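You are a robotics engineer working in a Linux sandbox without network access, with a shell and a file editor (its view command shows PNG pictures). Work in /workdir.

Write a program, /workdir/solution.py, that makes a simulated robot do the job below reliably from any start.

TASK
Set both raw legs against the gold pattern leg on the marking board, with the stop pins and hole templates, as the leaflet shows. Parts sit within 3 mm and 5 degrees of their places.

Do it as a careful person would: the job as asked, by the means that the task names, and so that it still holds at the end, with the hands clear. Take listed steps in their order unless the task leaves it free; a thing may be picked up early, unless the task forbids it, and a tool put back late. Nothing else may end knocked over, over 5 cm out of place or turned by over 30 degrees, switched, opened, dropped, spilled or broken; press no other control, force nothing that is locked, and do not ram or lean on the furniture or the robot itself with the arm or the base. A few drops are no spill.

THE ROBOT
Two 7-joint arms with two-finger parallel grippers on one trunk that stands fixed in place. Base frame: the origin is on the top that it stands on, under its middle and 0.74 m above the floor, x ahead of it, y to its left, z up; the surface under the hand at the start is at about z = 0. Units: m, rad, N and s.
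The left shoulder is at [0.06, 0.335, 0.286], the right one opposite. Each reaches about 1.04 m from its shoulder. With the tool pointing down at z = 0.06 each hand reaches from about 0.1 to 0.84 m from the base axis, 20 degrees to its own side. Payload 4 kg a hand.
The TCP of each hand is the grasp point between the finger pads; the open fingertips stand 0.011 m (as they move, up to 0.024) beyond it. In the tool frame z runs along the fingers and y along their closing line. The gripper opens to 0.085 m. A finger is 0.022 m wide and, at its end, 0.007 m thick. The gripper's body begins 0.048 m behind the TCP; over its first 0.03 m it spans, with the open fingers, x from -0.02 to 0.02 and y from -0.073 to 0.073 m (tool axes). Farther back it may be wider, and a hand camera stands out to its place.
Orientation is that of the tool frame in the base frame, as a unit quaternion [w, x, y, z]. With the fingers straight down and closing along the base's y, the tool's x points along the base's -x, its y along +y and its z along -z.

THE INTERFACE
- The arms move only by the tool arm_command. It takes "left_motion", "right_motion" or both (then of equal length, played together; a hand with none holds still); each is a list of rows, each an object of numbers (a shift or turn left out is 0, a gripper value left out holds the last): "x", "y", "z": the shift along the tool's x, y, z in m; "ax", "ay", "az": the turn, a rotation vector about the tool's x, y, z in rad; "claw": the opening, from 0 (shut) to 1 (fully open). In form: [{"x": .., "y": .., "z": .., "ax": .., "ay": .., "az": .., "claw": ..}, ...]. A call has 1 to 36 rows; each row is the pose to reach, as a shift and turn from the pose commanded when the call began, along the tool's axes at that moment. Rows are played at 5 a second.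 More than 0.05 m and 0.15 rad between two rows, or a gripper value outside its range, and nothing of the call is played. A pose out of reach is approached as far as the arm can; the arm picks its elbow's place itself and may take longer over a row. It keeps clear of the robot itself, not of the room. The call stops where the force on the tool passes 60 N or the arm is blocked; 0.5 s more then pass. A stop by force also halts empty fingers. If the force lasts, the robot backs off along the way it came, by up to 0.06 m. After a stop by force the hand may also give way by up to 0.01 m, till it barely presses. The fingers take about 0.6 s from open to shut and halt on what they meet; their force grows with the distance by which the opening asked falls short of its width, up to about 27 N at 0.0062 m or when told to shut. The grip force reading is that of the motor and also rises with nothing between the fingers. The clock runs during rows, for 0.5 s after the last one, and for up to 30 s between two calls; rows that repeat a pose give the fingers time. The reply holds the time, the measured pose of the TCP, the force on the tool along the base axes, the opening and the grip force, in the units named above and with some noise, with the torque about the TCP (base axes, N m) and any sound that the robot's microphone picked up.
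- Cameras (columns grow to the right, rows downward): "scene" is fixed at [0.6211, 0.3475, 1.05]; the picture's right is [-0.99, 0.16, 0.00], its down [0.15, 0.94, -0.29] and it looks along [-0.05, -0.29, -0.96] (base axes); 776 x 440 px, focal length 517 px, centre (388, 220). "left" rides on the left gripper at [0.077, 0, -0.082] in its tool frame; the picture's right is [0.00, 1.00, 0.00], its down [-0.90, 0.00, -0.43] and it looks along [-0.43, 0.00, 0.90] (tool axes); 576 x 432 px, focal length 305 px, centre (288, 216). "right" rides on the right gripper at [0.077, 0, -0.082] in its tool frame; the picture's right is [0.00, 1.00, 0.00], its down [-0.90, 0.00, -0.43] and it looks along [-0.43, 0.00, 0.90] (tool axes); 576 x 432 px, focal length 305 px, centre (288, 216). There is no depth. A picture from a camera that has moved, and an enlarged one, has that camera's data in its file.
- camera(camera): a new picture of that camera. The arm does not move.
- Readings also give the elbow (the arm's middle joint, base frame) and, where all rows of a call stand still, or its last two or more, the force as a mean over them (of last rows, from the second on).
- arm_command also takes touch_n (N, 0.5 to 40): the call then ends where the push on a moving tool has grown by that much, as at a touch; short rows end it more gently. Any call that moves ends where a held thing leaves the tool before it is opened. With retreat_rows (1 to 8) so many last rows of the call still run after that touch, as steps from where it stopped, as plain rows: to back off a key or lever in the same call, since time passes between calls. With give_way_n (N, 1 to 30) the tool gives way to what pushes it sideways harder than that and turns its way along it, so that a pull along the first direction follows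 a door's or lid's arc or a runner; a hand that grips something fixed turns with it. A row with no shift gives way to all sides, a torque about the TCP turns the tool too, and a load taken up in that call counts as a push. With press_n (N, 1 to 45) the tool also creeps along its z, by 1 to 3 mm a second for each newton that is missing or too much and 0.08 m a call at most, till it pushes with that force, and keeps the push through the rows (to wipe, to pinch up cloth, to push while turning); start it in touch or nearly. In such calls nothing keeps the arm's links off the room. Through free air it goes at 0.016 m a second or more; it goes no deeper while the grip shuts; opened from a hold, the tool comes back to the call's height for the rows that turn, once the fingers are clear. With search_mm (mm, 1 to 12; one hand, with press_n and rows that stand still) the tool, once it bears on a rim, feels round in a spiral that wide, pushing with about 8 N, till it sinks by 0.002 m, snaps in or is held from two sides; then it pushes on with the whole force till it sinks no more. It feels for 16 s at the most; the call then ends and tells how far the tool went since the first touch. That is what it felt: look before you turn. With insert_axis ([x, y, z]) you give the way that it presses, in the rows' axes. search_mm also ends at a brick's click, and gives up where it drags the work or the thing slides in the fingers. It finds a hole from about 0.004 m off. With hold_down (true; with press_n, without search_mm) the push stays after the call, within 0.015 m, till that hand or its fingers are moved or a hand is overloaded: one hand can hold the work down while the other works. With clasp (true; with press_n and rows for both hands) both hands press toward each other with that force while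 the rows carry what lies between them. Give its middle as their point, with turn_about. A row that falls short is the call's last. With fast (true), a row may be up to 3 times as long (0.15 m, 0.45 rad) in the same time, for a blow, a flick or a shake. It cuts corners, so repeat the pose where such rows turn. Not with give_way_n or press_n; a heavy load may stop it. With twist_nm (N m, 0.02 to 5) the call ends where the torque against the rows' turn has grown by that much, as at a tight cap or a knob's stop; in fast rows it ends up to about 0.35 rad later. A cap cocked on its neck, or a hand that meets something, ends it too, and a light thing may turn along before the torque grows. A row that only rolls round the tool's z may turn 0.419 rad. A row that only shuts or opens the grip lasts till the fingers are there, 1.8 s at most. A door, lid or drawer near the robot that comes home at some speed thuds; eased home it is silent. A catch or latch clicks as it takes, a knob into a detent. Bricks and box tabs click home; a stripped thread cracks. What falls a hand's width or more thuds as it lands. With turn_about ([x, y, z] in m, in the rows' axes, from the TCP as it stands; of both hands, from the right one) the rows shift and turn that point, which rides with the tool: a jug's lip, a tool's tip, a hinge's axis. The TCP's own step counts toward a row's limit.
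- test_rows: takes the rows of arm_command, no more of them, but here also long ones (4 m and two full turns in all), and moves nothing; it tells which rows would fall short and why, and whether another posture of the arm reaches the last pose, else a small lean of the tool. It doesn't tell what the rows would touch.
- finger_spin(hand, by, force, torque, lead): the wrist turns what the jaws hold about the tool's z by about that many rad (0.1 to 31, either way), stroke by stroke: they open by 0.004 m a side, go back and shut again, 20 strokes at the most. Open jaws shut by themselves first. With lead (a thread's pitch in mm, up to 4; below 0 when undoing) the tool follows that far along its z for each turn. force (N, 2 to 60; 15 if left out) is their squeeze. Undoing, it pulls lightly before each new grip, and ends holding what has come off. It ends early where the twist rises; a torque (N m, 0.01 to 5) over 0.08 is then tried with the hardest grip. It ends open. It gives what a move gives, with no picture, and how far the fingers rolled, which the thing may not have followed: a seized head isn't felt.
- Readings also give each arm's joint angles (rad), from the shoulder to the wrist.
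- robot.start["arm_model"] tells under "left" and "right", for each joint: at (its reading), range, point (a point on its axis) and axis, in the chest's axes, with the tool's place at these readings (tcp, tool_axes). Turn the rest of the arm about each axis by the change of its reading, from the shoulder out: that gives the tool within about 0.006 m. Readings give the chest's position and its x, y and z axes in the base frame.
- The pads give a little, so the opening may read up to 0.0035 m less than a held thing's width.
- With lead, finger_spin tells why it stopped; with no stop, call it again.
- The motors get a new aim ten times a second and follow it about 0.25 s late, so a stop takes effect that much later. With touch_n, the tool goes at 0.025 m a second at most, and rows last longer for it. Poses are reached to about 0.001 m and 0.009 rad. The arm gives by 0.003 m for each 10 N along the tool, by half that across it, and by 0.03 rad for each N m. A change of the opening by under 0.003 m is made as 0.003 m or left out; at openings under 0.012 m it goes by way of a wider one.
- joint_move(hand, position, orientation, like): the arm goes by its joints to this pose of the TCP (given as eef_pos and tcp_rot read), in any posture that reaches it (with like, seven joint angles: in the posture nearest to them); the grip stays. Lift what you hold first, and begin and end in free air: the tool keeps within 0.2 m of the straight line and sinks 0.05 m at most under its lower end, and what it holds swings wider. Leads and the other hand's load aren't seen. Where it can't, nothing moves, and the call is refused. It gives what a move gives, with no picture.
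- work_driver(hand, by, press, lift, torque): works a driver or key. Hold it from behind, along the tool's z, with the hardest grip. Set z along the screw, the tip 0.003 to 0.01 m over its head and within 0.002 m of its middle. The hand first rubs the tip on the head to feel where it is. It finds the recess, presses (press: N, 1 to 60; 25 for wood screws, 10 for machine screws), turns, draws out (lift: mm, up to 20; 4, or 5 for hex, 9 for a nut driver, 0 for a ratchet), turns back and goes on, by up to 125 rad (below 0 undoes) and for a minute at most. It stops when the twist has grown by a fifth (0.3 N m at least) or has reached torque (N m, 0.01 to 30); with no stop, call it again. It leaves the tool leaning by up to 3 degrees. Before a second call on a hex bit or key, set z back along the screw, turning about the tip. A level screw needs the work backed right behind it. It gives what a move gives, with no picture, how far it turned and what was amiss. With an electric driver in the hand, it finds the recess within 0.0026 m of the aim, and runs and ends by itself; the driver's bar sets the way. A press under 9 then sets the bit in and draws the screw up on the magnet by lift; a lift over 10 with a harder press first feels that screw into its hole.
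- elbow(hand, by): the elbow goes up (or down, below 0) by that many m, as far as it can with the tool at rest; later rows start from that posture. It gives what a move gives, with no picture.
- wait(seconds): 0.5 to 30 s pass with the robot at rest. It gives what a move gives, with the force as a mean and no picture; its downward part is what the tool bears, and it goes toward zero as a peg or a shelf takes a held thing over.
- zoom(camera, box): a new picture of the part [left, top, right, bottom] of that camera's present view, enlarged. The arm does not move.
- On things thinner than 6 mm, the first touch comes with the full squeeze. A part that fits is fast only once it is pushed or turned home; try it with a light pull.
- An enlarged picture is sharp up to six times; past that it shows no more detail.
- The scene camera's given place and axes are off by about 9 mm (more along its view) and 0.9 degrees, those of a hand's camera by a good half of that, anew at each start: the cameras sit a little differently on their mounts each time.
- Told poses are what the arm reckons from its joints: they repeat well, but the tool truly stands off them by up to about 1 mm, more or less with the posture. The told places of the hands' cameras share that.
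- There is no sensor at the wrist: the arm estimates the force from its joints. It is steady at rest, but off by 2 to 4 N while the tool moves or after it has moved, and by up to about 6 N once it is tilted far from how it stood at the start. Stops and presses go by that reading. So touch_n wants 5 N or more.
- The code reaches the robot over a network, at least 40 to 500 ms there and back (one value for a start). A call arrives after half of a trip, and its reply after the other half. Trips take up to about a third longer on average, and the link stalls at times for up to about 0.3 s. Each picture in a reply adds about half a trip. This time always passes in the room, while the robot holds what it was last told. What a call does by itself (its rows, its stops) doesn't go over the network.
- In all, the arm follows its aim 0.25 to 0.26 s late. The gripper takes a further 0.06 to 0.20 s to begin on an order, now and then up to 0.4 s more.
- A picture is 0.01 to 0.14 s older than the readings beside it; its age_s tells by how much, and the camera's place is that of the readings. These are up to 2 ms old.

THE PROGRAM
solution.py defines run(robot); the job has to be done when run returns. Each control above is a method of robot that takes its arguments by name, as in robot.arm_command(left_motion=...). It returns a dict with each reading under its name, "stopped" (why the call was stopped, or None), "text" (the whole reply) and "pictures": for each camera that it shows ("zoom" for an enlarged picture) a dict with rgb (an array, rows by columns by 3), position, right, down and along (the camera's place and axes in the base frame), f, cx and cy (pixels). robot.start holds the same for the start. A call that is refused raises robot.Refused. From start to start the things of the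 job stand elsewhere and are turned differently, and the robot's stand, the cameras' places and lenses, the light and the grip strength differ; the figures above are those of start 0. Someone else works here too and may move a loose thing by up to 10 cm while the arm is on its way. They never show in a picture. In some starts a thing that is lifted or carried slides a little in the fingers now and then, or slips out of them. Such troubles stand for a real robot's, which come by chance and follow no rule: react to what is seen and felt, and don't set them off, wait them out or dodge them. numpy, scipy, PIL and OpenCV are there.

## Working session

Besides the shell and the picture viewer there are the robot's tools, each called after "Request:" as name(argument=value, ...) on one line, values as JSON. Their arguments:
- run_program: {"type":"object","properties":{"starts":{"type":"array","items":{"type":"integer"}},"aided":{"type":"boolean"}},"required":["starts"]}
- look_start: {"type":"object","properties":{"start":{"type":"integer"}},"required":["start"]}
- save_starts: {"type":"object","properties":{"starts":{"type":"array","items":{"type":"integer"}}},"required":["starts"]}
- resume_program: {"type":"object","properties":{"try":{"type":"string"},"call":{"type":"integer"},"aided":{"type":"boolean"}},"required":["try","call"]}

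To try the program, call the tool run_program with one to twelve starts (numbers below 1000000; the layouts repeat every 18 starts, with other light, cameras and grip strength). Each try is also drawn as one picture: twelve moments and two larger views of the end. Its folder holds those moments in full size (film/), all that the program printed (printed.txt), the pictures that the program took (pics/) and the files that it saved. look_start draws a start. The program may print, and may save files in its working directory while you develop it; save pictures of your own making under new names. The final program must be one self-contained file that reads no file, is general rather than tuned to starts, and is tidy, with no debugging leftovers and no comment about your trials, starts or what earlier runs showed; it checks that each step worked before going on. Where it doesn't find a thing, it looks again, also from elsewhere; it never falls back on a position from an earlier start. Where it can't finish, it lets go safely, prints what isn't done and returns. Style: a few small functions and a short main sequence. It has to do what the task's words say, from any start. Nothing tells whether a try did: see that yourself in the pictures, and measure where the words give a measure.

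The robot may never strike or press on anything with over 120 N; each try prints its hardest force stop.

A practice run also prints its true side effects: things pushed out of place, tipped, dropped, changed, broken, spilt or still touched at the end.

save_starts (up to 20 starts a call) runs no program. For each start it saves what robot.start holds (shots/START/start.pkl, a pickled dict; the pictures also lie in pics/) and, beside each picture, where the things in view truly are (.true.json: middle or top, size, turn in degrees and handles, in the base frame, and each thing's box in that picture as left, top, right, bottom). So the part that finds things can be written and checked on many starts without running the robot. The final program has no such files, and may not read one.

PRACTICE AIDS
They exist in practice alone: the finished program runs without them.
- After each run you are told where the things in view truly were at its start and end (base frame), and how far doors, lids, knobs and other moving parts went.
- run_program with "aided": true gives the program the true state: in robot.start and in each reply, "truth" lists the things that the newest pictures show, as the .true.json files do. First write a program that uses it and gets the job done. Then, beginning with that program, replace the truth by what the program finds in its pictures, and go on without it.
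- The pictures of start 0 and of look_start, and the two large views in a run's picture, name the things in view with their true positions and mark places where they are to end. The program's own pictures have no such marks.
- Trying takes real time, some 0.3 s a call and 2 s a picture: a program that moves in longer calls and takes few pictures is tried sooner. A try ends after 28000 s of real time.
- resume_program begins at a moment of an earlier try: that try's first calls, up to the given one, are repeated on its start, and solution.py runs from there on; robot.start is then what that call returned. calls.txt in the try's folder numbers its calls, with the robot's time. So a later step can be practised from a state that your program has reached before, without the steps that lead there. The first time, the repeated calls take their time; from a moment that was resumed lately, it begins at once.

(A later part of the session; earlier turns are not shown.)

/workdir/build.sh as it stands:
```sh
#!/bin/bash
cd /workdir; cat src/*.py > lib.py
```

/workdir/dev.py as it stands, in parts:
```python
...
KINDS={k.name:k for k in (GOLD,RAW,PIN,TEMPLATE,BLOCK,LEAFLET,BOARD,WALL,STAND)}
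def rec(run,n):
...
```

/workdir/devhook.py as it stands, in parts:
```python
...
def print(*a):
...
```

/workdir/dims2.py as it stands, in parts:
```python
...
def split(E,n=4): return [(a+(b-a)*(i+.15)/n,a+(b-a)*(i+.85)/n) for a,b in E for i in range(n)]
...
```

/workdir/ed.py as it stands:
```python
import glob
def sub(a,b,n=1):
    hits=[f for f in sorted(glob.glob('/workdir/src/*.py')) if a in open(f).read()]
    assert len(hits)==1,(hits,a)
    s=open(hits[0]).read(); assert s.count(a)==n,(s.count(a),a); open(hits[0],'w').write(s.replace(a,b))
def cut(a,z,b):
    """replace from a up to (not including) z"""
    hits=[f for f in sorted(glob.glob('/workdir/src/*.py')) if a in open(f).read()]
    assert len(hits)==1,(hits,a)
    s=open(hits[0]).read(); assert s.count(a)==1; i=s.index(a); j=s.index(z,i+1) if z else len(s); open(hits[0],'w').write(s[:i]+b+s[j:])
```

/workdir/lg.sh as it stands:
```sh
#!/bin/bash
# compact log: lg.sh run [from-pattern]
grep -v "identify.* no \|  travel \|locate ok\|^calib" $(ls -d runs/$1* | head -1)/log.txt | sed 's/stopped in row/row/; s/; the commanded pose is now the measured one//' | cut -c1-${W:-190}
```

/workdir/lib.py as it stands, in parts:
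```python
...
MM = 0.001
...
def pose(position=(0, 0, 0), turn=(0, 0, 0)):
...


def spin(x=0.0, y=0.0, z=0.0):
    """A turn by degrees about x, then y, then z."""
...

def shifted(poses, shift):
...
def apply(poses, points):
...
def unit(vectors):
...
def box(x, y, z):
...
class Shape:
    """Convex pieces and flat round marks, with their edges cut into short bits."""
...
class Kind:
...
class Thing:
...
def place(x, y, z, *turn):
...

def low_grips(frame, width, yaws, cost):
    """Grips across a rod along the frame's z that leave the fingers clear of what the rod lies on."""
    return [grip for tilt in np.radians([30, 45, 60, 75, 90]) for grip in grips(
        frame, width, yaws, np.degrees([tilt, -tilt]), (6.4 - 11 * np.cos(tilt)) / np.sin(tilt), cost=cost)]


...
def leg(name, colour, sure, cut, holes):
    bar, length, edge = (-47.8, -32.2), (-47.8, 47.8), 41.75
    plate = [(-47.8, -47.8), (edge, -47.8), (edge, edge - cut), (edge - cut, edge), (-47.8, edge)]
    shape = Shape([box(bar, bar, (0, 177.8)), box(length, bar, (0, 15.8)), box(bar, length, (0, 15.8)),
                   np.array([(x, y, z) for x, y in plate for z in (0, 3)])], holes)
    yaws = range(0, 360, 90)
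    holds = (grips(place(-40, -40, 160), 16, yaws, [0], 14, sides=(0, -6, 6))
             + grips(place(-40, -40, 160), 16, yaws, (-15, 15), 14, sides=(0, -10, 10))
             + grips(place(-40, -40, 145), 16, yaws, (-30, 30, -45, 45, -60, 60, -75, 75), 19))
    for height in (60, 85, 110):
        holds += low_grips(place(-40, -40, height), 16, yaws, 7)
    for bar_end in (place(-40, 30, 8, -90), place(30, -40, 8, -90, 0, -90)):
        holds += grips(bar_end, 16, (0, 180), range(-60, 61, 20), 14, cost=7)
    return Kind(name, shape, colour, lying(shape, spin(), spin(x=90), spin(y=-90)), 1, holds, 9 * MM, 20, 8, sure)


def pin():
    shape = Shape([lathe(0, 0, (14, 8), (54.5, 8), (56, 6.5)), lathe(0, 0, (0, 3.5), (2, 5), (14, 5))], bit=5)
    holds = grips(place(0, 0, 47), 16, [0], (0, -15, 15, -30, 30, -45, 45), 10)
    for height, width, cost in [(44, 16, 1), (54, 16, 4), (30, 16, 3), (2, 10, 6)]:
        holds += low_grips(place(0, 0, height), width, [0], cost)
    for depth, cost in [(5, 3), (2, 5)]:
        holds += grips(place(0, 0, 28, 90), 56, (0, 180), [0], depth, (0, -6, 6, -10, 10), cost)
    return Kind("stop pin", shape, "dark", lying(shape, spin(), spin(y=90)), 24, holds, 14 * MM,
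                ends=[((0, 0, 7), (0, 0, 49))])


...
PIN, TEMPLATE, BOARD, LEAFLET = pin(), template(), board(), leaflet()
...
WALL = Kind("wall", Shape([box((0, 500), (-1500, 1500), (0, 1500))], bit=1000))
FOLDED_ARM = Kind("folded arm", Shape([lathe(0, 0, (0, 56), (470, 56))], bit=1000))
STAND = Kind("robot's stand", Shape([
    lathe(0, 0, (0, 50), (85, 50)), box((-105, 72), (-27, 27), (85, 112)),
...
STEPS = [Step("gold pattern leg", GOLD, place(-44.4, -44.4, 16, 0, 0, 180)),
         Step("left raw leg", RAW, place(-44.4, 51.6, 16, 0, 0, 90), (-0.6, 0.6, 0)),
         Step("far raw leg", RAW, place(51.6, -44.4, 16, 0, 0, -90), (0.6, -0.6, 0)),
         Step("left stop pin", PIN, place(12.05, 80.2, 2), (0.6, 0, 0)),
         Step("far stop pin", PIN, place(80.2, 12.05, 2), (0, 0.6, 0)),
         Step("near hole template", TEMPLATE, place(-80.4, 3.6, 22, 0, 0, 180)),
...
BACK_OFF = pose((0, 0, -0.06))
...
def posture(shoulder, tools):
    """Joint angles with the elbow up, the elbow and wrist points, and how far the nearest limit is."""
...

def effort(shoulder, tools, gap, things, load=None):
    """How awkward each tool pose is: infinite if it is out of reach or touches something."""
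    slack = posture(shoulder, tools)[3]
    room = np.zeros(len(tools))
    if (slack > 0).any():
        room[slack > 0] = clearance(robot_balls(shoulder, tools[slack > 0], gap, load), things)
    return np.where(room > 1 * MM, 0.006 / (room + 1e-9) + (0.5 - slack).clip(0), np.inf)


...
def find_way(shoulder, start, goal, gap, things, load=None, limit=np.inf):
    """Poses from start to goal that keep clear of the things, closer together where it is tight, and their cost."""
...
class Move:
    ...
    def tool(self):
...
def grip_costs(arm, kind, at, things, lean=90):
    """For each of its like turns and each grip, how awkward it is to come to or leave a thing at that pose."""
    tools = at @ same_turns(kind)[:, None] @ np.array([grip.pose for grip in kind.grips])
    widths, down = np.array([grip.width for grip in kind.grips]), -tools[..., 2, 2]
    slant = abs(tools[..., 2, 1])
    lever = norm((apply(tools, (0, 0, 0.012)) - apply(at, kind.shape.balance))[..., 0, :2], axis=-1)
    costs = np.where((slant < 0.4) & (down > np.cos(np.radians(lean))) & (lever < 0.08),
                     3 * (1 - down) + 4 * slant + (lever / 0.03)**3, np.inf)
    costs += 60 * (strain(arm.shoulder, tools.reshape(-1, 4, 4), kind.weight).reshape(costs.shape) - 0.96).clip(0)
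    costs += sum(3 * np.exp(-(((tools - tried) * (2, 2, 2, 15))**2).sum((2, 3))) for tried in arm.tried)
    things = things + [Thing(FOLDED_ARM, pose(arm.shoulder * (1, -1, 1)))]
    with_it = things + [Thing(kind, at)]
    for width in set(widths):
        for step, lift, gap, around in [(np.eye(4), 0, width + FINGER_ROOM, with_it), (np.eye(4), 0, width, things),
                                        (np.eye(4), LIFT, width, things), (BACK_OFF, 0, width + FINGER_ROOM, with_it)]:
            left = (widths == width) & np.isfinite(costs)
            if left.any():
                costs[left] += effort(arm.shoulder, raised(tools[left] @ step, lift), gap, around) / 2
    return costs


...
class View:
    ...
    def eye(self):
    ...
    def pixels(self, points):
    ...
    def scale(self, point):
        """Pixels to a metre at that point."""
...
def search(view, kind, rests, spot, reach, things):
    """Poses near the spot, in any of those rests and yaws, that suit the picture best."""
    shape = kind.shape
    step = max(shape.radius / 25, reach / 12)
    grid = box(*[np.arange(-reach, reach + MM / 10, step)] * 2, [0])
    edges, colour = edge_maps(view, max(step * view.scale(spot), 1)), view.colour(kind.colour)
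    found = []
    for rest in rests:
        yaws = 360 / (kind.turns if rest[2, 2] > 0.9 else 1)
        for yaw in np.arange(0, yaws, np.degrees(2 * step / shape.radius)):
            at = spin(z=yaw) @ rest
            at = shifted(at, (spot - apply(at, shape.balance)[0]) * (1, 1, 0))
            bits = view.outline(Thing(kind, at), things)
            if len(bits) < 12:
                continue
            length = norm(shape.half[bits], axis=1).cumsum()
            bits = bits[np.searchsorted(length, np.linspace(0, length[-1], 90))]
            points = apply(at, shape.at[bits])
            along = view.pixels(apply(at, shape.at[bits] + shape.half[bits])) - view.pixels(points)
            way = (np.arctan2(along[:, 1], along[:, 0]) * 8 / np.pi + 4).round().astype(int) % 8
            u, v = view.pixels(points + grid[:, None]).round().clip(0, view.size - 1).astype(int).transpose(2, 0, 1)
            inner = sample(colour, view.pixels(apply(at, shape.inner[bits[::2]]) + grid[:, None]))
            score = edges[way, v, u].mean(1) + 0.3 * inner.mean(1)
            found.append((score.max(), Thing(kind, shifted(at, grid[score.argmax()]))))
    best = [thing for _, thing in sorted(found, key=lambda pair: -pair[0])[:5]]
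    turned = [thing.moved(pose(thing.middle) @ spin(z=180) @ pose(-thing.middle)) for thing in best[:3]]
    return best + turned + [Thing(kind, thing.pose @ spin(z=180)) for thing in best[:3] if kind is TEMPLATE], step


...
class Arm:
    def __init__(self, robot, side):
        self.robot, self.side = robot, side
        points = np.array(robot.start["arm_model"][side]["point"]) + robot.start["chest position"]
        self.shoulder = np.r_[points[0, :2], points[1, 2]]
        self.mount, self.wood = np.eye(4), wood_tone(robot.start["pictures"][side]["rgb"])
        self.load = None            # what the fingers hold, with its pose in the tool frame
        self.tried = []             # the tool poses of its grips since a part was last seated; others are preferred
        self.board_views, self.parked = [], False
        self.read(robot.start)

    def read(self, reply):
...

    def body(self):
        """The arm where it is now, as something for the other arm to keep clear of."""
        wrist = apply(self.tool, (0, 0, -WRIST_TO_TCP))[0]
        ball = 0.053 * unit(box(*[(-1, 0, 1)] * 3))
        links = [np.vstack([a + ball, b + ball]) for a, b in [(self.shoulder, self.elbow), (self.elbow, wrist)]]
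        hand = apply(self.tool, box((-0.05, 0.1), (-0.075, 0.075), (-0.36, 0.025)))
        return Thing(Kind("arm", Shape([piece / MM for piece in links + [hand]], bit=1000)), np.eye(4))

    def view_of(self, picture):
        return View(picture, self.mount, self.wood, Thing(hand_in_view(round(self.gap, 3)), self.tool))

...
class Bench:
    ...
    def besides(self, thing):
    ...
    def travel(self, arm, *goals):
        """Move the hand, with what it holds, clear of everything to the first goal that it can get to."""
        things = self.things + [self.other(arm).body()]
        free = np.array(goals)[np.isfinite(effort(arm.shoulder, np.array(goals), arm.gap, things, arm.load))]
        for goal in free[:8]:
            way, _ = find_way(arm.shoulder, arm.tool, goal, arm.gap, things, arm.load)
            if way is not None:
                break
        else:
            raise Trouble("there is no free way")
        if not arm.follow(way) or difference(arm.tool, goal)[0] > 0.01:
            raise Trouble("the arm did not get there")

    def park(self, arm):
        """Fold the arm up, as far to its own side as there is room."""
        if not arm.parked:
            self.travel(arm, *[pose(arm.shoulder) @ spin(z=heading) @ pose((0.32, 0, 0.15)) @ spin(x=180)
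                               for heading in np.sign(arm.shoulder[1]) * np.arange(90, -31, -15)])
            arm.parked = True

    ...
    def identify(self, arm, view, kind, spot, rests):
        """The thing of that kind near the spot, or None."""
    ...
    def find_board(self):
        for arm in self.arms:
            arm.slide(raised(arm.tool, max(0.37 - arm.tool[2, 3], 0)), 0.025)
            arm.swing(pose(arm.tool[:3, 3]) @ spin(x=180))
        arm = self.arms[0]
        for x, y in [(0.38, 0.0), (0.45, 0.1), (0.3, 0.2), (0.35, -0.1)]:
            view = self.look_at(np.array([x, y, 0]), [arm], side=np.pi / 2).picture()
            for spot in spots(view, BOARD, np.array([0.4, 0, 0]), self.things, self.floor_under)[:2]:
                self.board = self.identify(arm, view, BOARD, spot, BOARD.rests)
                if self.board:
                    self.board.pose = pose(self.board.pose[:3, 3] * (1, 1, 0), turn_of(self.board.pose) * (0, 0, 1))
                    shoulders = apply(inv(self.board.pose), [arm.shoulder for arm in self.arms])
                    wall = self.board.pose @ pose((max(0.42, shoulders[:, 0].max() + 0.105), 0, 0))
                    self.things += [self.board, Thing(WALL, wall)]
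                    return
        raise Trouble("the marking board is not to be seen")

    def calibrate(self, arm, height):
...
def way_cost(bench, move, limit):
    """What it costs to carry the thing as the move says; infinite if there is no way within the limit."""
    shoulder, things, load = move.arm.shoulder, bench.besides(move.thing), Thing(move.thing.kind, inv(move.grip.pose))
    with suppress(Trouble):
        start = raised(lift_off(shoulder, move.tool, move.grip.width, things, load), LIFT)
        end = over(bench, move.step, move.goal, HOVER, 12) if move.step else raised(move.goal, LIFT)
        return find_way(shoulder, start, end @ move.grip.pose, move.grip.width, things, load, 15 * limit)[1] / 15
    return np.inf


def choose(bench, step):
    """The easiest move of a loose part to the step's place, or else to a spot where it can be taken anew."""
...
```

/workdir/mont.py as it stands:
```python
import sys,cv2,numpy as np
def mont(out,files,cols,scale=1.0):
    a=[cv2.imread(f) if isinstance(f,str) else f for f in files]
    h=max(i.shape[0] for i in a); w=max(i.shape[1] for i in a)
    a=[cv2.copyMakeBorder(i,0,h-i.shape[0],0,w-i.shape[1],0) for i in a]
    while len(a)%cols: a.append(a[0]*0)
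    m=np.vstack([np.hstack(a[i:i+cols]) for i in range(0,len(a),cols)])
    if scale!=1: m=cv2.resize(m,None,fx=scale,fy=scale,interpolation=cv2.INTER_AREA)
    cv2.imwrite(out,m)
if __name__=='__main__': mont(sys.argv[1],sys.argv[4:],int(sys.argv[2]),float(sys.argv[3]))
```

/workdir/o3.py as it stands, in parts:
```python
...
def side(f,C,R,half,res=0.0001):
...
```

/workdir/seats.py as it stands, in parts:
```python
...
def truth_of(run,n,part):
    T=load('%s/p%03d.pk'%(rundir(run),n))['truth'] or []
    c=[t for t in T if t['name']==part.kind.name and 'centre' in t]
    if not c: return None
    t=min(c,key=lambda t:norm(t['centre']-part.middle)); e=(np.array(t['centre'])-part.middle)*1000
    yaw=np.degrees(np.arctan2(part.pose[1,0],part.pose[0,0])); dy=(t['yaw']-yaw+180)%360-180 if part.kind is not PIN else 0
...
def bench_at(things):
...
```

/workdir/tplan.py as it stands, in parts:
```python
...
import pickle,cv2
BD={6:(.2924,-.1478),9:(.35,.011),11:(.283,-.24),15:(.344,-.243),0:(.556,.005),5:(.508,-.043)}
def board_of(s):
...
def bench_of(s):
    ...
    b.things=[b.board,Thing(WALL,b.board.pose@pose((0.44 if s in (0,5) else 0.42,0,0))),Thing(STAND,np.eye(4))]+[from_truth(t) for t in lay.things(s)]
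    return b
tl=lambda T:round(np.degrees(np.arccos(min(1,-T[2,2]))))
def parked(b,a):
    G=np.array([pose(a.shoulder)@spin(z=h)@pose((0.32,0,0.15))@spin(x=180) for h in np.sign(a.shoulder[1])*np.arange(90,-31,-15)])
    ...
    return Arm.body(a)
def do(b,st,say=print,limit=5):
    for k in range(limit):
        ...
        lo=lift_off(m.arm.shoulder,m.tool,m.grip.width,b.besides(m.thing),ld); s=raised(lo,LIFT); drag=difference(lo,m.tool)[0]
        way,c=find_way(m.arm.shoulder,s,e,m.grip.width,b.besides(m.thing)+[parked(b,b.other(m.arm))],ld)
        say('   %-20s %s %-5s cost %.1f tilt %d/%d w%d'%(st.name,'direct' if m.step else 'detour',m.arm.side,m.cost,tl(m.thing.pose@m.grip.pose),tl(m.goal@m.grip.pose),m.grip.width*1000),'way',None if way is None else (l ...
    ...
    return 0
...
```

```bash
cd /workdir && ls runs/028_start52 | grep -v "^p[0-9]" ; cat runs/028_start52/printed.txt | head -5; W=200 ./lg.sh 028_start52 | grep -n -A60 "CHOOSE far stop pin" | grep -v SEAT | head -150
```

```text
calls.txt
film
film.png
fits.pk
log.txt
pics
printed.txt
solution.py
Trying again: the gold pattern leg slipped out of the fingers
Trying again: the gold pattern leg slipped out of the fingers
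Trying again: the raw leg slipped out of the fingers
Trying again: the raw leg slipped out of the fingers
Trying again: the fingers missed the stop pin
135:CHOOSE far stop pin detour to stop pin [ 250.5 -331.     8. ] yaw 34.2 tilt 90.0 left stop pin [ 221.7 -234.7    8. ] yaw -146.7 tilt 90.0 cost 34.0 tilt 30/30 w10 cpu 2.3
136-      #512 [ 203.  -187.8  320.5] F [1.2, 0.8, 1.5] gap 20.0 
137-      #519 [ 224.4 -231.8   58.1] F [1.4, 1.1, -0.8] gap 20.0 
138-      #522 [ 207.2 -237.    28.2] F [0.3, 0.6, 1.0] gap 20.0 
139-      #523 [ 207.2 -237.1   28.5] F [0.1, 0.5, 1.7] gap 15.6 
140-  !! take the fingers missed the stop pin p148:0.58 p149:0.64
141-Trying again: the fingers missed the stop pin
142-      #524 [ 207.3 -237.    28.3] F [0.3, 0.5, 1.1] gap 20.4 
147-    identify stop pin [ 236. -225.   15.] p155/158 OK stop pin [ 222.3 -235.3    8. ] yaw 11.8 tilt 90.0[TRUE err [-1.  1.  0.] y-79 t90] [0.74 0.74 0.74 0.74]
148:CHOOSE far stop pin detour to stop pin [ 360.8 -318.2    8. ] yaw 45.3 tilt 90.0 left stop pin [ 223.3 -235.1    8. ] yaw 12.5 tilt 90.0 cost 33.7 tilt 30/30 w10 cpu 2.7
149-      #548 [ 308.2 -150.9  320.7] F [-0.4, 1.2, 1.6] gap 20.4 
150-      #554 [ 225.1 -234.1   59. ] F [1.1, 0.5, 0.6] gap 20.4 
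151-      #557 [ 217.1 -235.7   43. ] F [0.9, 0.8, -0.4] gap 20.4 
152-      #558 [ 207.9 -237.7   28.4] F [1.4, 0.8, 0.5] gap 20.4 
153-      #559 [ 208.2 -237.7   28.7] F [1.4, 1.5, 0.7] gap 15.6 
154-  !! take the fingers missed the stop pin p162:0.55 p163:0.65
155-Trying again: the fingers missed the stop pin
156-      #560 [ 208.2 -237.7   27.6] F [1.0, 1.1, 1.4] gap 19.6 
161-      SWING off #583 [0.001 0.006] [-0.06  0.01 -0.    1.72  0.    1.41 -0.11] [-0.422, 0.019, -0.367, 1.709, 0.012, 1.414, -0.12]
162-    identify stop pin [ 246. -226.   15.] p169/173 OK stop pin [ 222.9 -235.9    8. ] yaw 165.4 tilt 90.0[TRUE err [-0. -1. -0.] y-81 t90] [0.61 0.6  0.6  0.6 ]
163:CHOOSE far stop pin detour to stop pin [ 122.2 -125.4    8. ] yaw -26.4 tilt 90.0 left stop pin [ 222.7 -236.     8. ] yaw 166.7 tilt 90.0 cost 37.3 tilt 15/15 w10 cpu 2.3
164-      SWING off #598 [0.001 0.005] [-1.57  0.02 -0.    1.43  0.    1.69 -0.  ] [-1.204, 0.01, 0.377, 1.436, 0.0, 1.696, 0.007]
165-      #599 [ 60.3 649.3 436.3] F [0.9, 0.4, 2.1] gap 19.6 
166-      #614 [ 210.9 -236.5   61.3] F [0.4, 1.2, 2.1] gap 19.6 
167-      #617 [ 201.8 -237.8   28. ] F [-0.1, 0.0, 1.5] gap 19.6 
168-      #618 [ 201.8 -237.8   28.1] F [-0.2, 0.0, 1.8] gap 9.6 
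169-      #619 [ 201.8 -238.    60. ] F [0.3, 2.1, 0.8] gap 0.0 STOP row 8 (left hand): the held thing left the tool
170-  !! lift the stop pin slipped out of the fingers 
171-Trying again: the stop pin slipped out of the fingers
172-      #620 [ 202.1 -238.2   60.2] F [0.3, 2.1, 0.6] gap 20.0 
178-    identify stop pin [ 240. -226.   15.] p186/191 OK stop pin [ 222.1 -236.1    8. ] yaw -149.4 tilt 90.0[TRUE err [ 0. -1. -0.] y-82 t90] [0.72 0.72 0.71 0.7 ]
179:CHOOSE far stop pin detour to stop pin [ 331.4 -307.9    8. ] yaw 38.1 tilt 90.0 right stop pin [ 222.1 -236.1    8. ] yaw -149.4 tilt 90.0 cost 34.2 tilt 30/30 w10 cpu 2.5
180-      #660 [ 272.7 -247.9  320.2] F [0.0, 0.8, -3.2] gap 19.6 
181-      #666 [ 225.  -235.9   57.6] F [-0.7, 0.5, -2.7] gap 19.6 
182-      #669 [ 207.4 -238.3   28.2] F [-1.2, 1.5, -2.9] gap 19.6 
183-      #670 [ 207.5 -238.3   28.2] F [-1.0, 1.3, -2.7] gap 15.6 
184-  !! take the fingers missed the stop pin p195:0.55 p196:0.61
185-Trying again: the fingers missed the stop pin
186-      #671 [ 207.5 -238.3   28.2] F [-1.0, 1.4, -2.8] gap 19.6 
191-    identify stop pin [ 222. -227.   15.] p202/205 OK stop pin [ 221.5 -232.2    8. ] yaw -178.5 tilt 90.0[TRUE err [-0. -1. -0.] y-80 t90] [0.7  0.7  0.62 0.62]
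192:CHOOSE far stop pin detour to stop pin [ 192.9 -376.9    8. ] yaw 70.1 tilt 90.0 left stop pin [ 221.5 -232.2    8. ] yaw -178.5 tilt 90.0 cost 38.5 tilt 45/45 w10 cpu 2.6
193-      #700 [ 61.2 650.4 435.7] F [1.3, 2.6, 1.4] gap 20.0 
194-      #719 [ 239.1 -227.4   51.6] F [0.5, 0.4, 0.4] gap 20.0 
195-      #722 [ 227.2 -230.2   39.2] F [0.9, 0.2, 2.1] gap 20.0 
196-      #723 [ 213.9 -231.6   26.9] F [2.3, 0.7, 2.3] gap 20.0 
197-      #724 [ 214.  -231.7   27.1] F [2.3, 0.8, 2.8] gap 15.6 
198-  !! take the fingers missed the stop pin p209:0.46 p210:0.64
199-Trying again: the fingers missed the stop pin
200-      #725 [ 213.9 -231.6   25.9] F [2.5, 0.4, 2.0] gap 19.6 
205-    identify stop pin [ 236. -233.   15.] p216/218 OK stop pin [ 221.3 -231.3    8. ] yaw 5.8 tilt 90.0[TRUE err [-1. -0.  0.] y-83 t90] [0.78 0.77 0.77 0.77]
206:CHOOSE far stop pin detour to stop pin [ 348.7 -348.     8. ] yaw 140.1 tilt 90.0 left stop pin [ 221.8 -231.8    8. ] yaw 6.7 tilt 90.0 cost 37.8 tilt 15/15 w10 cpu 2.5
207-      SWING off #762 [0.001 0.003] [-1.57  0.02 -0.    1.43  0.    1.69 -0.  ] [-1.271, 0.009, 0.309, 1.438, -0.002, 1.693, 0.01]
208-      #763 [ 61.  649.4 435.7] F [1.1, 1.5, 1.3] gap 19.6 
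209-      #782 [ 210.3 -231.5   61.7] F [0.6, 1.3, 1.3] gap 19.6 
210-    locate LOST stop pin [ 221.6 -230.     8. ] yaw 5.0 tilt 90.0 [0. 0. 0.] mm [-0.  0.  0.] deg p222:0.00 p223:0.00 [FALSE err [-23.  70.  -0.] y156 t90]
211-  !! take the stop pin is not where it was p222:0.00 p223:0.00
212-Trying again: the stop pin is not where it was
213-      #785 [ 210.3 -231.5   61.8] F [0.7, 1.4, 1.3] gap 19.6 
220-      SWING off #824 [0.    0.004] [-0.2   0.01 -0.    1.72  0.    1.41 -0.33] [-0.522, 0.023, -0.326, 1.705, 0.007, 1.417, -0.328]
221-    identify stop pin [ 258. -286.   15.] p241/243 OK stop pin [ 245.4 -301.2    8. ] yaw 74.1 tilt 90.0[TRUE err [ 0. -1. -0.] y156 t90] [0.56 0.56 0.56 0.55]
222:CHOOSE far stop pin direct left stop pin [ 245.1 -300.9    8. ] yaw 71.8 tilt 90.0 cost 8.8 tilt 30/60 w16 cpu 0.3
223-      SWING off #836 [0.001 0.002] [-1.57  0.02 -0.    1.43  0.    1.69 -0.  ] [-1.258, 0.01, 0.321, 1.438, -0.003, 1.695, 0.007]
224-      #837 [ 60.9 649.9 435.5] F [0.6, 2.0, 0.7] gap 25.6 
225-      #854 [ 262.9 -257.5   58.1] F [1.4, 1.1, -0.3] gap 25.6 
226-      #857 [ 260.  -266.4   42.5] F [0.4, 1.6, 1.1] gap 25.6 
227-      #858 [ 256.2 -274.6   28.4] F [1.8, 1.5, 0.6] gap 25.6 
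228-      #859 [ 256.2 -274.5   28.4] F [1.8, 1.7, 0.6] gap 15.9 
229-    lifted [ 256.3 -274.1   60.3] drag 0 F [1.0, 1.5, 1.0]
230-    sight load [-1.3 -0.5 -1. ] mm [-0.3  0.5  0.1] deg to go [  1.6  -6.6 -35.2] mm [ 0.3 -0.4  0.1] deg p250:0.80 [TRUE err [-1. -0.  0.] y-21 t0]
231-      #866 [431.2 -61.   81.1] F [2.0, 1.9, -0.1] gap 15.9 
232-    sight load [ 0.   0.3 -0.4] mm [-0.2 -0.1 -0.1] deg to go [ -0.6  -3.7 -21.9] mm [-0. -0. -0.] deg p252:0.80 [TRUE err [-1. -0. -0.] y-21 t1]
233-      #869 [430.9 -60.9  76.9] F [1.0, 0.6, 0.1] gap 15.9 
234-      #870 [431.9 -64.6  76.4] F [1.5, 2.9, 0.8] gap 15.9 
235-      #871 [430.9 -64.2  58.8] F [0.0, 4.3, 6.2] gap 15.9 
236-    sight load [ 0.4 -1.1  0.3] mm [-1.3 -0.2  1. ] deg to go [0.3 0.7 0.3] mm [ 1.7  0.  -1. ] deg p254:0.76 [TRUE err [-1. -0.  0.] y-22 t0]
237-      #874 [430.9 -64.2  58.7] F [1.6, 3.2, 0.5] gap 26.0 
239-CHOOSE near hole template direct right hole template [ 415.8 -494.    11. ] yaw 44.2 tilt 0.0 cost 5.7 tilt 0/0 w42 cpu 1.3
240-      #895 [ 381.9 -302.5  320.6] F [-2.4, -2.3, -1.3] gap 52.4 
241-      #901 [ 415.3 -493.4   66.5] F [-0.1, 0.2, 0.7] gap 52.4 
242-      #904 [ 416.2 -493.7   48.3] F [-0.6, 0.4, -0.5] gap 52.4 
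243-      #905 [ 415.2 -494.1   31. ] F [-1.8, 0.4, -0.8] gap 52.4 
244-      #906 [ 415.3 -494.1   31.2] F [-1.7, 0.2, -0.9] gap 41.6 
245-    lifted [ 415.  -494.2   62.8] drag 0 F [-2.0, -1.0, -2.7]
246-      #908 [ 517.  -345.5   62.1] F [-1.1, 0.3, -0.5] gap 12.0 STOP row 16 (right hand): the held thing left the tool
247-  !! travel the hole template slipped out of the fingers 
248-  !! insert the hole template slipped out of the fingers 
249-Trying again: the hole template slipped out of the fingers
250-      #909 [ 516.9 -345.6   61.9] F [-1.2, 0.2, -0.5] gap 52.4 
256-    locate LOST pin block [ 160.9 -242.6   11. ] yaw 102.2 tilt 0.0 [0. 0. 0.] mm [0. 0. 0.] deg p268:0.18 
257-    identify hole template [ 511. -376.   11.] p268/270 OK hole template [ 515.  -373.7   11. ] yaw 117.3 tilt 0.0[TRUE err [-1. -2. -0.] y117 t0] [0.92 0.92 0.92 0.92]
258-CHOOSE near hole template direct left hole template [ 515.6 -373.5   11. ] yaw 117.3 tilt 0.0 cost 5.4 tilt 30/30 w42 cpu 0.4
259-      SWING off #936 [0.    0.007] [-0.59 -0.    0.    1.62  0.15  1.37 -0.52] [-0.061, -0.019, 0.522, 1.635, 0.162, 1.368, -0.524]
260-      #940 [ 59.5 650.1 436. ] F [1.2, -0.6, -0.2] gap 52.0 
261-      #956 [ 503.3 -349.6   58.8] F [-0.2, 0.7, 2.4] gap 52.0 
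262-      #959 [ 511.2 -364.9   29.6] F [-0.4, 1.6, 1.4] gap 52.0 
263-      #960 [ 511.1 -364.9   29.4] F [-0.1, 1.7, 1.7] gap 41.6 
264-    lifted [ 511.3 -364.9   61. ] drag 0 F [0.5, 1.5, -0.4]
265-      #964 [ 247.1 -121.    83.2] F [-0.3, 2.4, 1.0] gap 10.0 STOP row 11 (left hand): the held thing left the tool
266-  !! travel the hole template slipped out of the fingers 
267-  !! insert the hole template slipped out of the fingers 
268-Trying again: the hole template slipped out of the fingers
269-      #965 [ 246.9 -121.2   83.2] F [0.9, 1.7, 0.9] gap 51.6 
275-    identify hole template [ 201. -142.   11.] p282/283 OK hole template [ 197.6 -148.2    9. ] yaw -33.0 tilt 90.0[TRUE err [ 1. -0. -0.] y-9 t90] [0.83 0.83 0.83 0.82]
276-CHOOSE near hole template detour to hole template [ 386.9 -425.    11. ] yaw -122.0 tilt 0.0 right hole template [ 315.5 -570.3   11. ] yaw 152.8 tilt 0.0 cost 21.3 tilt 15/15 w18 cpu 1.8
277-      SWING off #992 [0.    0.005] [-1.18 -0.01 -0.    1.69  0.16  1.36 -0.59] [-0.846, -0.019, 0.332, 1.702, 0.164, 1.36, -0.595]
278-      SWING off #993 [0.001 0.003] [-1.57  0.02  0.    1.43 -0.    1.69 -0.  ] [-1.031, 0.005, 0.548, 1.445, -0.002, 1.693, 0.009]
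279-      #994 [  60.8 -649.3  435.8] F [0.7, 0.7, -2.5] gap 28.4 
280-      #1000 [ 307.5 -582.3   69.4] F [-1.2, -1.6, 0.2] gap 28.4 
281-      #1003 [ 309.9 -578.    52.6] F [-1.4, -1.3, -1.2] gap 28.4 
282-      #1004 [ 312.3 -575.    35.2] F [-1.7, -0.7, -0.3] gap 28.4 
```

```bash
cd /workdir && grep -n -B12 -A12 "no free way" runs/028_start36/log.txt | cut -c1-200
```

```text
74-  travel left [ 60. 650. 436.] tilt 0 elbow 2 j [-1.2  0.   0.4  1.4 -0.   1.7  0. ] t 272.0 call 141 cpu 0.2
75-  travel right [554.   4.  91.] tilt 0 elbow 32 j [ 0.5  0.9 -0.2  1.2  0.1  1.1  1.8] t 285.4 call 147 cpu 0.1
76-  travel right [554.   4.  91.] tilt 0 elbow 31 j [ 0.7  0.9  0.2  1.2 -0.2  1.1 -1.5] t 300.3 call 155 cpu 0.1
77-calib right [-4.9 -1.1  2.4] [-6.6  6.7 10.8] marking board [555.8   5.6  13. ] yaw -90.4 tilt 0.0 wood [4.59 0.23 0.28]
78-  travel right [368. -43. 321.] tilt 30 elbow 17 j [ 1.3  0.3  0.2  1.6  0.4  1.4 -1.9] t 309.1 call 161 cpu 0.0
79-    locate LOST pin block [316.8  65.3  11. ] yaw -180.0 tilt 0.0 [0. 0. 0.] mm [ 0. -0.  0.] deg p63:0.39 [TRUE err [-3. -5. -0.] y180 t0]
80-    locate LOST pin block [316.8  65.3  11. ] yaw -180.0 tilt 0.0 [0. 0. 0.] mm [ 0. -0.  0.] deg p64:0.44 [TRUE err [-3. -5. -0.] y180 t0]
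81-    locate ok gold pattern leg [ 347.1 -118.7   88.9] yaw 76.0 tilt 0.0 [ 3.8  4.1 -0. ] mm [-0.  -0.  -0.4] deg p63:0.88 [TRUE err [ 0.  1. -0.] y76 t0]
82-    identify pin block [317.  83.  11.] p63/65 OK pin block [321.8  70.3  11. ] yaw 179.7 tilt 0.0[TRUE err [ 2.  0. -0.] y180 t0] [0.71 0.71 0.71 0.71]
83-CHOOSE gold pattern leg direct left gold pattern leg [ 347.1 -118.7   88.9] yaw 76.0 tilt 0.0 cost 3.7 tilt 0/0 w16 cpu 0.1
84-  travel right [ 380. -330.  436.] tilt 0 elbow 5 j [0.1 0.  0.1 1.4 0.  1.7 0. ] t 320.4 call 168 cpu 0.1
85-      #169 [ 60.  650.5 435.9] F [-0.1, -0.1, -0.1] gap 26.0 
86:  !! travel there is no free way 
87:Trying again: there is no free way
88-  travel left [361. -98. 321.] tilt 30 elbow 7 j [ 1.2  0.5 -0.   1.3  0.5  1.4 -1.7] t 339.7 call 177 cpu 0.2
89-    locate ok hole template [367.8 285.4  11. ] yaw 70.5 tilt 0.0 [ 2.4 -3.1 -0. ] mm [ 0.   0.  -0.8] deg p66:0.81 [TRUE err [-0. -4. -0.] y71 t0]
90-    locate ok stop pin [443.1 148.4  28. ] yaw -173.0 tilt 0.0 [ 3.   2.7 -0. ] mm [-0.   0.   2.1] deg p66:0.83 [TRUE err [-1. -3. -0.] y-88 t0]
91-    locate ok stop pin [331.3 186.9  28. ] yaw 9.2 tilt 0.0 [ 2.  -2.8 -0. ] mm [-0.   0.  -0.9] deg p66:0.85 [TRUE err [-1. -2. -0.] y48 t0]
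92-    locate ok pin block [319.6  67.4  11. ] yaw -179.9 tilt 0.0 [-2.1 -2.8 -0. ] mm [0.  0.  0.4] deg p66:0.86 [TRUE err [-0. -3. -0.] y180 t0]
93-CHOOSE gold pattern leg direct left gold pattern leg [ 347.1 -118.7   88.9] yaw 76.0 tilt 0.0 cost 3.7 tilt 0/0 w16 cpu 0.1
94-      #179 [360.7 -98.  320.7] F [0.7, 0.0, 2.4] gap 26.0 
95-  travel left [ 370. -165.  230.] tilt 0 elbow 42 j [ 0.9  0.7 -0.3  1.   0.2  1.4 -0.9] t 345.7 call 181 cpu 0.0
96-    locate ok gold pattern leg [ 345.9 -120.5   88.9] yaw 76.2 tilt 0.0 [-1.2 -1.8 -0. ] mm [-0.   0.   0.3] deg p67:0.77 p68:0.78 [TRUE err [-1. -0. -0.] y76 t0]
97-      #184 [ 369.9 -167.8  205.8] F [0.2, -1.8, 2.4] gap 26.0 
98-    locate ok gold pattern leg [ 345.8 -120.6   88.9] yaw 76.3 tilt 0.0 [-0.1 -0.1 -0. ] mm [-0.  0.  0.] deg p69:0.80 p70:0.80 [TRUE err [-1. -1. -0.] y76 t0]
99-      #187 [ 369.4 -167.9  187.1] F [-0.3, -1.8, 1.5] gap 26.0 
```

```bash
cd /workdir && export OMP_NUM_THREADS=1 && cat > t11.py <<'E'
from dev import *
import tplan
v,th=rec('028_start36',65)
b=tplan.bench_of(0); b.things=th; b.board=[t for t in th if t.kind is BOARD][0]
m=choose(b,STEPS[0]); print(m.arm.side,m.tool)
body=tplan.parked(b,b.arms[1]); print(b.arms[1].tool[:3,3])
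start=pose(b.arms[0].shoulder)@spin(z=90)@pose((0.32,0,0.15))@spin(x=180)
goal=m.tool@BACK_OFF
print(effort(m.arm.shoulder,np.array([start,goal]),0.026,th+[body]),posture(m.arm.shoulder,np.array([start,goal]))[0])
import lib
oc=lib.cheapest_path
def cp(tolls,*a):
    r=oc(tolls,*a); print('   asked',(~np.isnan(tolls[1:-1,1:-1,1:-1,1:-1])).sum(),'cost',r[1],len(r[0]),tolls.shape); return r
lib.cheapest_path=cp
t=time.time(); w,c=find_way(m.arm.shoulder,start,goal,0.026,th+[body]); print(c,time.time()-t)
E
python3 t11.py
```

```text
left [[-0.243 -0.97   0.     0.378]
 [-0.97   0.243 -0.    -0.161]
 [ 0.    -0.    -1.     0.17 ]
 [ 0.     0.     0.     1.   ]]
[ 0.38  -0.33   0.436]
[0.444   inf] [[ 1.571  0.019  0.     1.428 -0.     1.694  0.   ]
 [-0.997  0.718  0.     1.054 -0.     1.369  0.819]]
inf 0.002619504928588867
```

```bash
cd /workdir && export OMP_NUM_THREADS=1 && python3 - <<'E'
from ed import *
cut('FOLDED_ARM = Kind(','STAND = Kind(','')
sub('    things = things + [Thing(FOLDED_ARM, pose(arm.shoulder * (1, -1, 1)))]\n','    things = things + [arm.neighbour]\n')
cut('    def body(self):','    def view_of(','')
sub('''def effort(shoulder''','''def body_of(shoulder, tool):
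    """An arm with its hand at that pose, as something for the other arm to keep clear of."""
    _, elbow, wrist, _ = posture(shoulder, tool[None])
    ball = 0.053 * unit(box(*[(-1, 0, 1)] * 3))
    links = [np.vstack([a + ball, b + ball]) for a, b in pairwise([shoulder, elbow, wrist])]
    hand = apply(tool, box((-0.05, 0.1), (-0.075, 0.075), (-0.36, 0.025)))
    return Thing(Kind("arm", Shape([piece / MM for piece in links + [hand]], bit=1000)), np.eye(4))


def parking_poses(shoulder, things):
    """Free tool poses with the arm folded up, first those farthest to its own side."""
    tools = np.array([pose(shoulder) @ spin(z=np.sign(shoulder[1]) * heading) @ place(220 + heading, 0, 150, 180)
                      for heading in range(90, -31, -15)])
    return tools[np.isfinite(effort(shoulder, tools, 0.085, things))]


def effort(shoulder''')
sub('''        things = self.things + [self.other(arm).body()]
''','''        other = self.other(arm)
        things = self.things + [body_of(other.shoulder, other.tool)]
''')
cut('''        """Fold the arm up, as far''','''            arm.parked = True''','''        if not arm.parked:
            self.travel(arm, *parking_poses(arm.shoulder, self.things))
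''')
sub('''                    self.things += [self.board, Thing(WALL, wall)]
''','''                    self.things += [self.board, Thing(WALL, wall)]
                    for one, other in (self.arms, self.arms[::-1]):
                        one.neighbour = body_of(other.shoulder, parking_poses(other.shoulder, self.things)[0])
''')
sub('''        self.board_views, self.parked = [], False
''','''        self.neighbour = None       # the other arm where it parks
        self.board_views, self.parked = [], False
''')
sub('''    shoulder, things, load = move.arm.shoulder, bench.besides(move.thing), Thing(move.thing.kind, inv(move.grip.pose))
''','''    shoulder, things = move.arm.shoulder, bench.besides(move.thing) + [move.arm.neighbour]
    load = Thing(move.thing.kind, inv(move.grip.pose))
''')
sub("[(44, 16, 1), (54, 16, 4), (30, 16, 3), (2, 10, 6)]:\n        holds += low_grips(place(0, 0, height), width, [0], cost)","[(44, 1), (54, 4), (30, 3), (20, 4), (12, 5)]:\n        holds += low_grips(place(0, 0, height), [0], cost)")
sub("for height, width, cost in [(44","for height, cost in [(44")
sub("def low_grips(frame, width, yaws, cost):","def low_grips(frame, yaws, cost):")
sub("        frame, width, yaws, np.degrees","        frame, 16, yaws, np.degrees")
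sub("low_grips(place(-40, -40, height), 16, yaws, 7)","low_grips(place(-40, -40, height), yaws, 7)")
sub('"""Grips across a rod along','"""Grips across a 16 mm rod along')
import re
s=open('tplan.py').read()
s=s[:s.index('def parked')]+s[s.index('def do(b'):]
s=s.replace("+[parked(b,b.other(m.arm))]","+[m.arm.neighbour]")
s=s.replace("    return b\n","    for one,other in (b.arms,b.arms[::-1]): one.neighbour=body_of(other.shoulder,parking_poses(other.shoulder,b.things)[0])\n    return b\n")
s=s.replace("BD={6:(.2924,-.1478),9:(.35,.011),11:(.283,-.24),15:(.344,-.243),0:(.556,.005),5:(.508,-.043)}","BD={6:(.2944,-.1466),9:(.3444,.0044),11:(.2944,-.2456),15:(.3444,-.2456),0:(.5544,.0056),5:(.5044,-.0444),16:(.3444,-.0966),4:(.3444,-.1466),14:(.3444,-.1466),12:(.3444,.0044)}")
open('tplan.py','w').write(s)
E
./build.sh; (python3 tplan.py 0 1 2 3 4 5 6 7 8 > /tmp/tp_a.txt 2>&1 &  python3 tplan.py 9 10 11 12 13 14 15 16 17 > /tmp/tp_b.txt 2>&1; wait); cat /tmp/tp_a.txt /tmp/tp_b.txt | awk '/==/ || /NONE/ || /detour/ || /None/ || /Error/ || $0 ~ /cost ([89]|[1-9][0-9])\./'
```

```text
== layout 0 [0.554 0.006]
   left raw leg         detour left  cost 29.9 tilt 45/45 w16 way (17, 32, 16) t 1.6 DRAG 59
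   far raw leg          detour left  cost 38.5 tilt 60/60 w16 way (17, 32, 17) t 0.9 DRAG 200
== layout 1 [0.337 0.018]
== layout 2 [ 0.313 -0.171]
   near hole template   detour right cost 20.4 tilt 15/15 w42 way (41, 56, 60) t 0.9 
== layout 3 [ 0.354 -0.114]
== layout 4 [ 0.344 -0.147]
   near hole template   detour right cost 20.5 tilt 0/0 w42 way (33, 32, 47) t 5.2 
   right hole template  detour right cost 21.1 tilt 30/30 w42 way (25, 31, 29) t 0.8 
== layout 5 [ 0.504 -0.044]
   left raw leg         direct left  cost 9.4 tilt 15/15 w16 way (17, 47, 24) t 0.1 
   far raw leg          detour right cost 32.1 tilt 45/45 w16 way (31, 32, 27) t 1.7 DRAG 59
   right hole template  direct right cost 10.4 tilt 0/0 w42 way (29, 53, 56) t 0.4 
== layout 6 [ 0.294 -0.147]
   near hole template   detour right cost 20.6 tilt 15/15 w42 way (46, 56, 57) t 1.5 
   right hole template  detour left  cost 21.1 tilt 15/15 w18 way (24, 32, 28) t 1.7 
== layout 7 [ 0.303 -0.028]
   right hole template  detour right cost 20.7 tilt 30/30 w18 way (31, 31, 42) t 0.8 
== layout 8 [ 0.346 -0.043]
== layout 9 [0.344 0.004]
   far stop pin         detour right cost 26.2 tilt 30/60 w16 way (28, 56, 30) t 3.1 
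== layout 10 [0.317 0.101]
   far raw leg          direct left  cost 8.1 tilt 0/0 w16 way (41, 46, 59) t 0.4 
== layout 11 [ 0.294 -0.246]
   near hole template   detour right cost 19.9 tilt 0/0 w42 way (36, 56, 76) t 2.2 
== layout 12 [0.344 0.004]
   right hole template  detour left  cost 19.5 tilt 30/30 w42 way (8, 31, 8) t 0.8 
== layout 13 [ 0.339 -0.198]
   near hole template   detour right cost 19.8 tilt 0/0 w42 way (8, 32, 8) t 1.4 
   right hole template  detour right cost 19.5 tilt 15/15 w42 way (10, 32, 10) t 0.8 
== layout 14 [ 0.344 -0.147]
   near hole template   detour left  cost 18.5 tilt 15/15 w18 way (15, 56, 26) t 6.4 
== layout 15 [ 0.344 -0.246]
   far stop pin         detour left  cost 30.6 tilt 0/0 w16 way (31, 32, 44) t 2.8 
   near hole template   detour right cost 20.2 tilt 0/0 w18 way (46, 56, 63) t 1.6 
== layout 16 [ 0.344 -0.097]
   far stop pin         direct right cost 9.0 tilt 45/45 w16 way (34, 72, 70) t 0.8 
== layout 17 [ 0.362 -0.195]
   far stop pin         direct right cost 8.6 tilt 45/45 w16 way (35, 38, 55) t 0.5 
   near hole template   detour right cost 19.8 tilt 0/0 w42 way (34, 32, 48) t 5.8 
```

```bash
cd /workdir && cat tfall.py; grep -h "identify.*OK" runs/028_*/log.txt | grep FALSE; grep -h "SEAT.* NO" runs/028_*/log.txt | cut -c1-150
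```

```text
from tplan import *
import sys
rng=np.random.default_rng(int(sys.argv[1])); N=int(sys.argv[2]); which=eval(sys.argv[3])
def room(th,things):
    a=clearance((th.skin+(0,0,1e-4))@np.eye(3,4),things)
    return min([a]+[th.kind.shape.distance(apply(inv(th.pose),o.skin)).min() for o in things if o.kind not in (WALL,STAND)])
def fallen(b,part,st):
    oth=b.besides(part); k=st.kind
    while True:
        g=b.place_of(st).middle; u=rng.random()
        p=g+rng.normal(0,0.05,3) if u<0.4 else g+(part.middle-g)*rng.random()+rng.normal(0,0.05,3)
        r=rng.integers(1 if k is not TEMPLATE else 0,len(k.rests)); rest=k.rests[r]
        if k is TEMPLATE and r>3 and rng.random()<0.7: continue
        th=Thing(k,spin(z=rng.uniform(0,360))@rest); th=th.moved(pose((p-th.middle)*(1,1,0)))
        for z in (0,0.016,0.019):
            t=th.moved(pose((0,0,z+1e-4)))
            if room(t,oth)>0: break
        else: continue
        under=np.r_[t.middle[:2],z-0.001,0][None]
        if z and clearance(under,oth)>0: continue
        if k is PIN and rng.random()<0.6:
            d=np.cross(t.pose[:3,2],(0,0,1))*rng.choice([-1,1])*0.001
            for i in range(60):
                n=t.moved(pose(d))
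                if room(n,oth)<=0: break
                if z and clearance(np.r_[n.middle[:2],z-0.001,0][None],oth)>0: break
                t=n
        return t,r
for n in range(N):
    s=rng.integers(18); i=rng.choice(which); b=bench_of(s); ok=True
    for st in STEPS[:i+1]:
        c=[p for p in b.loose() if p.kind is st.kind]
        if not c: ok=False; break
        part=c[rng.integers(len(c))]
        if st is not STEPS[i]: part.pose=b.place_of(st).pose; b.seated[st]=part
    if not ok: continue
    t,r=fallen(b,part,st); part.pose=t.pose
    rest=[p for p in b.loose() if p.kind is st.kind and p is not part]
    lo=b.loose; b.loose=lambda: [p for p in lo() if p not in rest]
    P=part.pose.copy(); loc=apply(inv(b.board.pose),part.middle)[0]*1000; out=[]; t0=time.time()
    k=do(b,st,lambda *a: out.append(' '.join(map(str,a))))
    print('L%d %-20s rest %d at %s moves %d t %.0f'%(s,st.name,r,loc.round(),k,time.time()-t0),'FAIL' if not k else '', '' if k and k<4 else '\n'+'\n'.join(out),flush=True)
    if not k: pickle.dump((s,i,P,[(x.kind.name,x.pose) for x in b.things if x is not part]),open('v/fail_%s_%d.pk'%(sys.argv[1],n),'wb'))
    identify raw leg [948. -94.  15.] p52/54 OK raw leg [ 985.9 -143.5   47.8] yaw 113.7 tilt 90.0[FALSE err [ 21. -51. -41.] y-127 t0] [0.57 0.53 0.39 0.  ]
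    identify stop pin [ 214. -362.   15.] p18/21 OK stop pin [ 195.6 -377.1    8. ] yaw 23.3 tilt 90.0[FALSE err [-23. -18. -20.] y149 t0] [0.57 0.57 0.   0.  ]
    identify stop pin [ 250. -434.   15.] p19/23 OK stop pin [ 231.7 -463.8    8. ] yaw 59.2 tilt 90.0[FALSE err [-13. -25. -20.] y159 t0] [0.49 0.48 0.   0.  ]
    identify stop pin [ 137. -368.   15.] p21/27 OK stop pin [ 116.8 -377.1    8. ] yaw 176.2 tilt 90.0[FALSE err [-27. -15. -20.] y101 t0] [0.53 0.52 0.   0.  ]
    identify stop pin [499. 156.  15.] p20/27 OK stop pin [506.5 168.7   8. ] yaw -132.7 tilt 90.0[FALSE err [319. 246. -20.] y83 t0] [0.45 0.44 0.42 0.33]
    identify stop pin [ 217. -459.   15.] p22/24 OK stop pin [ 221.2 -457.1    8. ] yaw -145.6 tilt 90.0[FALSE err [-22. -21. -20.] y-98 t0] [0.47 0.46 0.4  0.4 ]
    identify stop pin [ 322. -344.   15.] p11/14 OK stop pin [ 322.9 -341.9    8. ] yaw -133.3 tilt 90.0[FALSE err [-19. -24. -20.] y-93 t0] [0.49 0.47 0.33 0.28]
SEAT left stop pin NO [1.5 3.1 0.2] mm [ 5.9 -3.6  1. ] deg p111:0 p115:0.67
SEAT left stop pin NO [1.5 2.9 0.2] mm [ 5.5 -3.4  1. ] deg p126:0 p130:0.69
SEAT far stop pin NO [ 0.8 -1.7  5. ] mm [-7.6 -3.2  2.5] deg p184:0 p189:0.69
SEAT far stop pin NO None p125:0 p130:0.00
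SEAT gold pattern leg NO [1.2 6.9 3.8] mm [-5.6  0.3  1. ] deg p151:0 p152:0.59
SEAT far stop pin NO None p49:0 p50:0.02
SEAT left stop pin NO None p179:0 p183:0.00
SEAT left stop pin NO None p224:0 p228:0.13
SEAT far stop pin NO None p231:0 p232:0.00
```

```bash
cd /workdir && export OMP_NUM_THREADS=1 && cat > idev.py <<'E'
from seats import *
import inspect as _i
def variant(name):
    src=_i.getsource(lib.search)
    if name=='sight':
        src=src.replace("at = shifted(at, (spot - apply(at, shape.balance)[0]) * (1, 1, 0))","c=apply(at, shape.balance)[0]; at = shifted(at, spot + (view.eye-spot)*(c[2]-spot[2])/(view.eye[2]-spot[2]) - c)")
    d=dict(vars(lib)); exec(src,d); return d['search']
V={n:variant(n) for n in ('old','sight')}
class Arm0:
    def __init__(s,v): s.v=v
    def close_up(s,*a): return s.v
out=[]
for d in sorted(glob.glob('runs/02[678]_*'))[int(sys.argv[1])::2]:
    run=os.path.basename(d)
    for l in open(d+'/log.txt'):
        m=re.match(r' +identify (.*?) \[([^\]]*)\] p(\d+)/(\d+)',l)
        if not m or m[1] in ('marking board',): continue
        kind=KINDS[m[1]]; spot=np.array(m[2].split(),float)/1000; n=int(m[4])
        if kind is PIN and spot[2]>0.028 and spot[2]<0.0305: continue
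        v,th=rec(run,n); b=bench_at(th); b.thorough=False
        T=[t for t in load('%s/p%03d.pk'%(d,n))['truth'] or [] if t['name']==kind.name and 'centre' in t]
        T=[t for t in T if all(norm(o.middle-t['centre'])>0.012 for o in th if o.kind is kind)]
        px=[norm(v.pixels(np.array(t['centre'])*(1,1,.6))-v.pixels(spot))/v.scale(spot) for t in T]
        there=bool(px) and min(px)<kind.shape.radius*0.8
        r={}
        for name,f in V.items():
            lib.search=f; x=b.identify(Arm0(v),v,kind,spot,kind.rests)
            r[name]='none' if x is None else 'true' if T and min(norm(x.middle-t['centre']) for t in T)<(0.012 if kind is not LEAFLET else .03) else 'false'
        out.append((run,n,kind.name,there,r))
pickle.dump(out,open('idev%s.pk'%sys.argv[1],'wb'))
E
time (python3 idev.py 0 & python3 idev.py 1; wait); python3 - <<'E'
import pickle,collections
E=pickle.load(open('/workdir/idev0.pk','rb'))+pickle.load(open('/workdir/idev1.pk','rb'))
for k in sorted({e[2] for e in E}):
    for there in (True,False):
        print(k,there,{n:dict(collections.Counter(e[4][n] for e in E if e[2]==k and e[3]==there)) for n in ('old','sight')})
E
```

```text
Still running in the background as job /tmp/bash_jobs.1000/4b8241431e17 (pid 8076).
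```

```bash
cat /tmp/bash_jobs.1000/4b8241431e17/std*
```

```text
real	14m6.261s
user	26m38.182s
sys	0m19.665s
gold pattern leg True {'old': {'none': 6, 'true': 30}, 'sight': {'none': 6, 'true': 30}}
gold pattern leg False {'old': {}, 'sight': {}}
hole template True {'old': {'true': 130, 'none': 5}, 'sight': {'true': 130, 'none': 5}}
hole template False {'old': {'none': 10}, 'sight': {'none': 10}}
leaflet True {'old': {'true': 24, 'none': 3}, 'sight': {'true': 24, 'none': 3}}
leaflet False {'old': {'none': 1}, 'sight': {'none': 1}}
pin block True {'old': {'true': 11, 'none': 5}, 'sight': {'true': 11, 'none': 5}}
pin block False {'old': {'none': 181, 'false': 14}, 'sight': {'none': 181, 'false': 14}}
raw leg True {'old': {'true': 71, 'none': 9, 'false': 2}, 'sight': {'true': 71, 'none': 10, 'false': 1}}
raw leg False {'old': {'none': 33}, 'sight': {'none': 33}}
stop pin True {'old': {'true': 40, 'none': 6, 'false': 5}, 'sight': {'true': 40, 'none': 6, 'false': 5}}
stop pin False {'old': {'none': 288, 'true': 18, 'false': 4}, 'sight': {'none': 283, 'true': 20, 'false': 7}}
```

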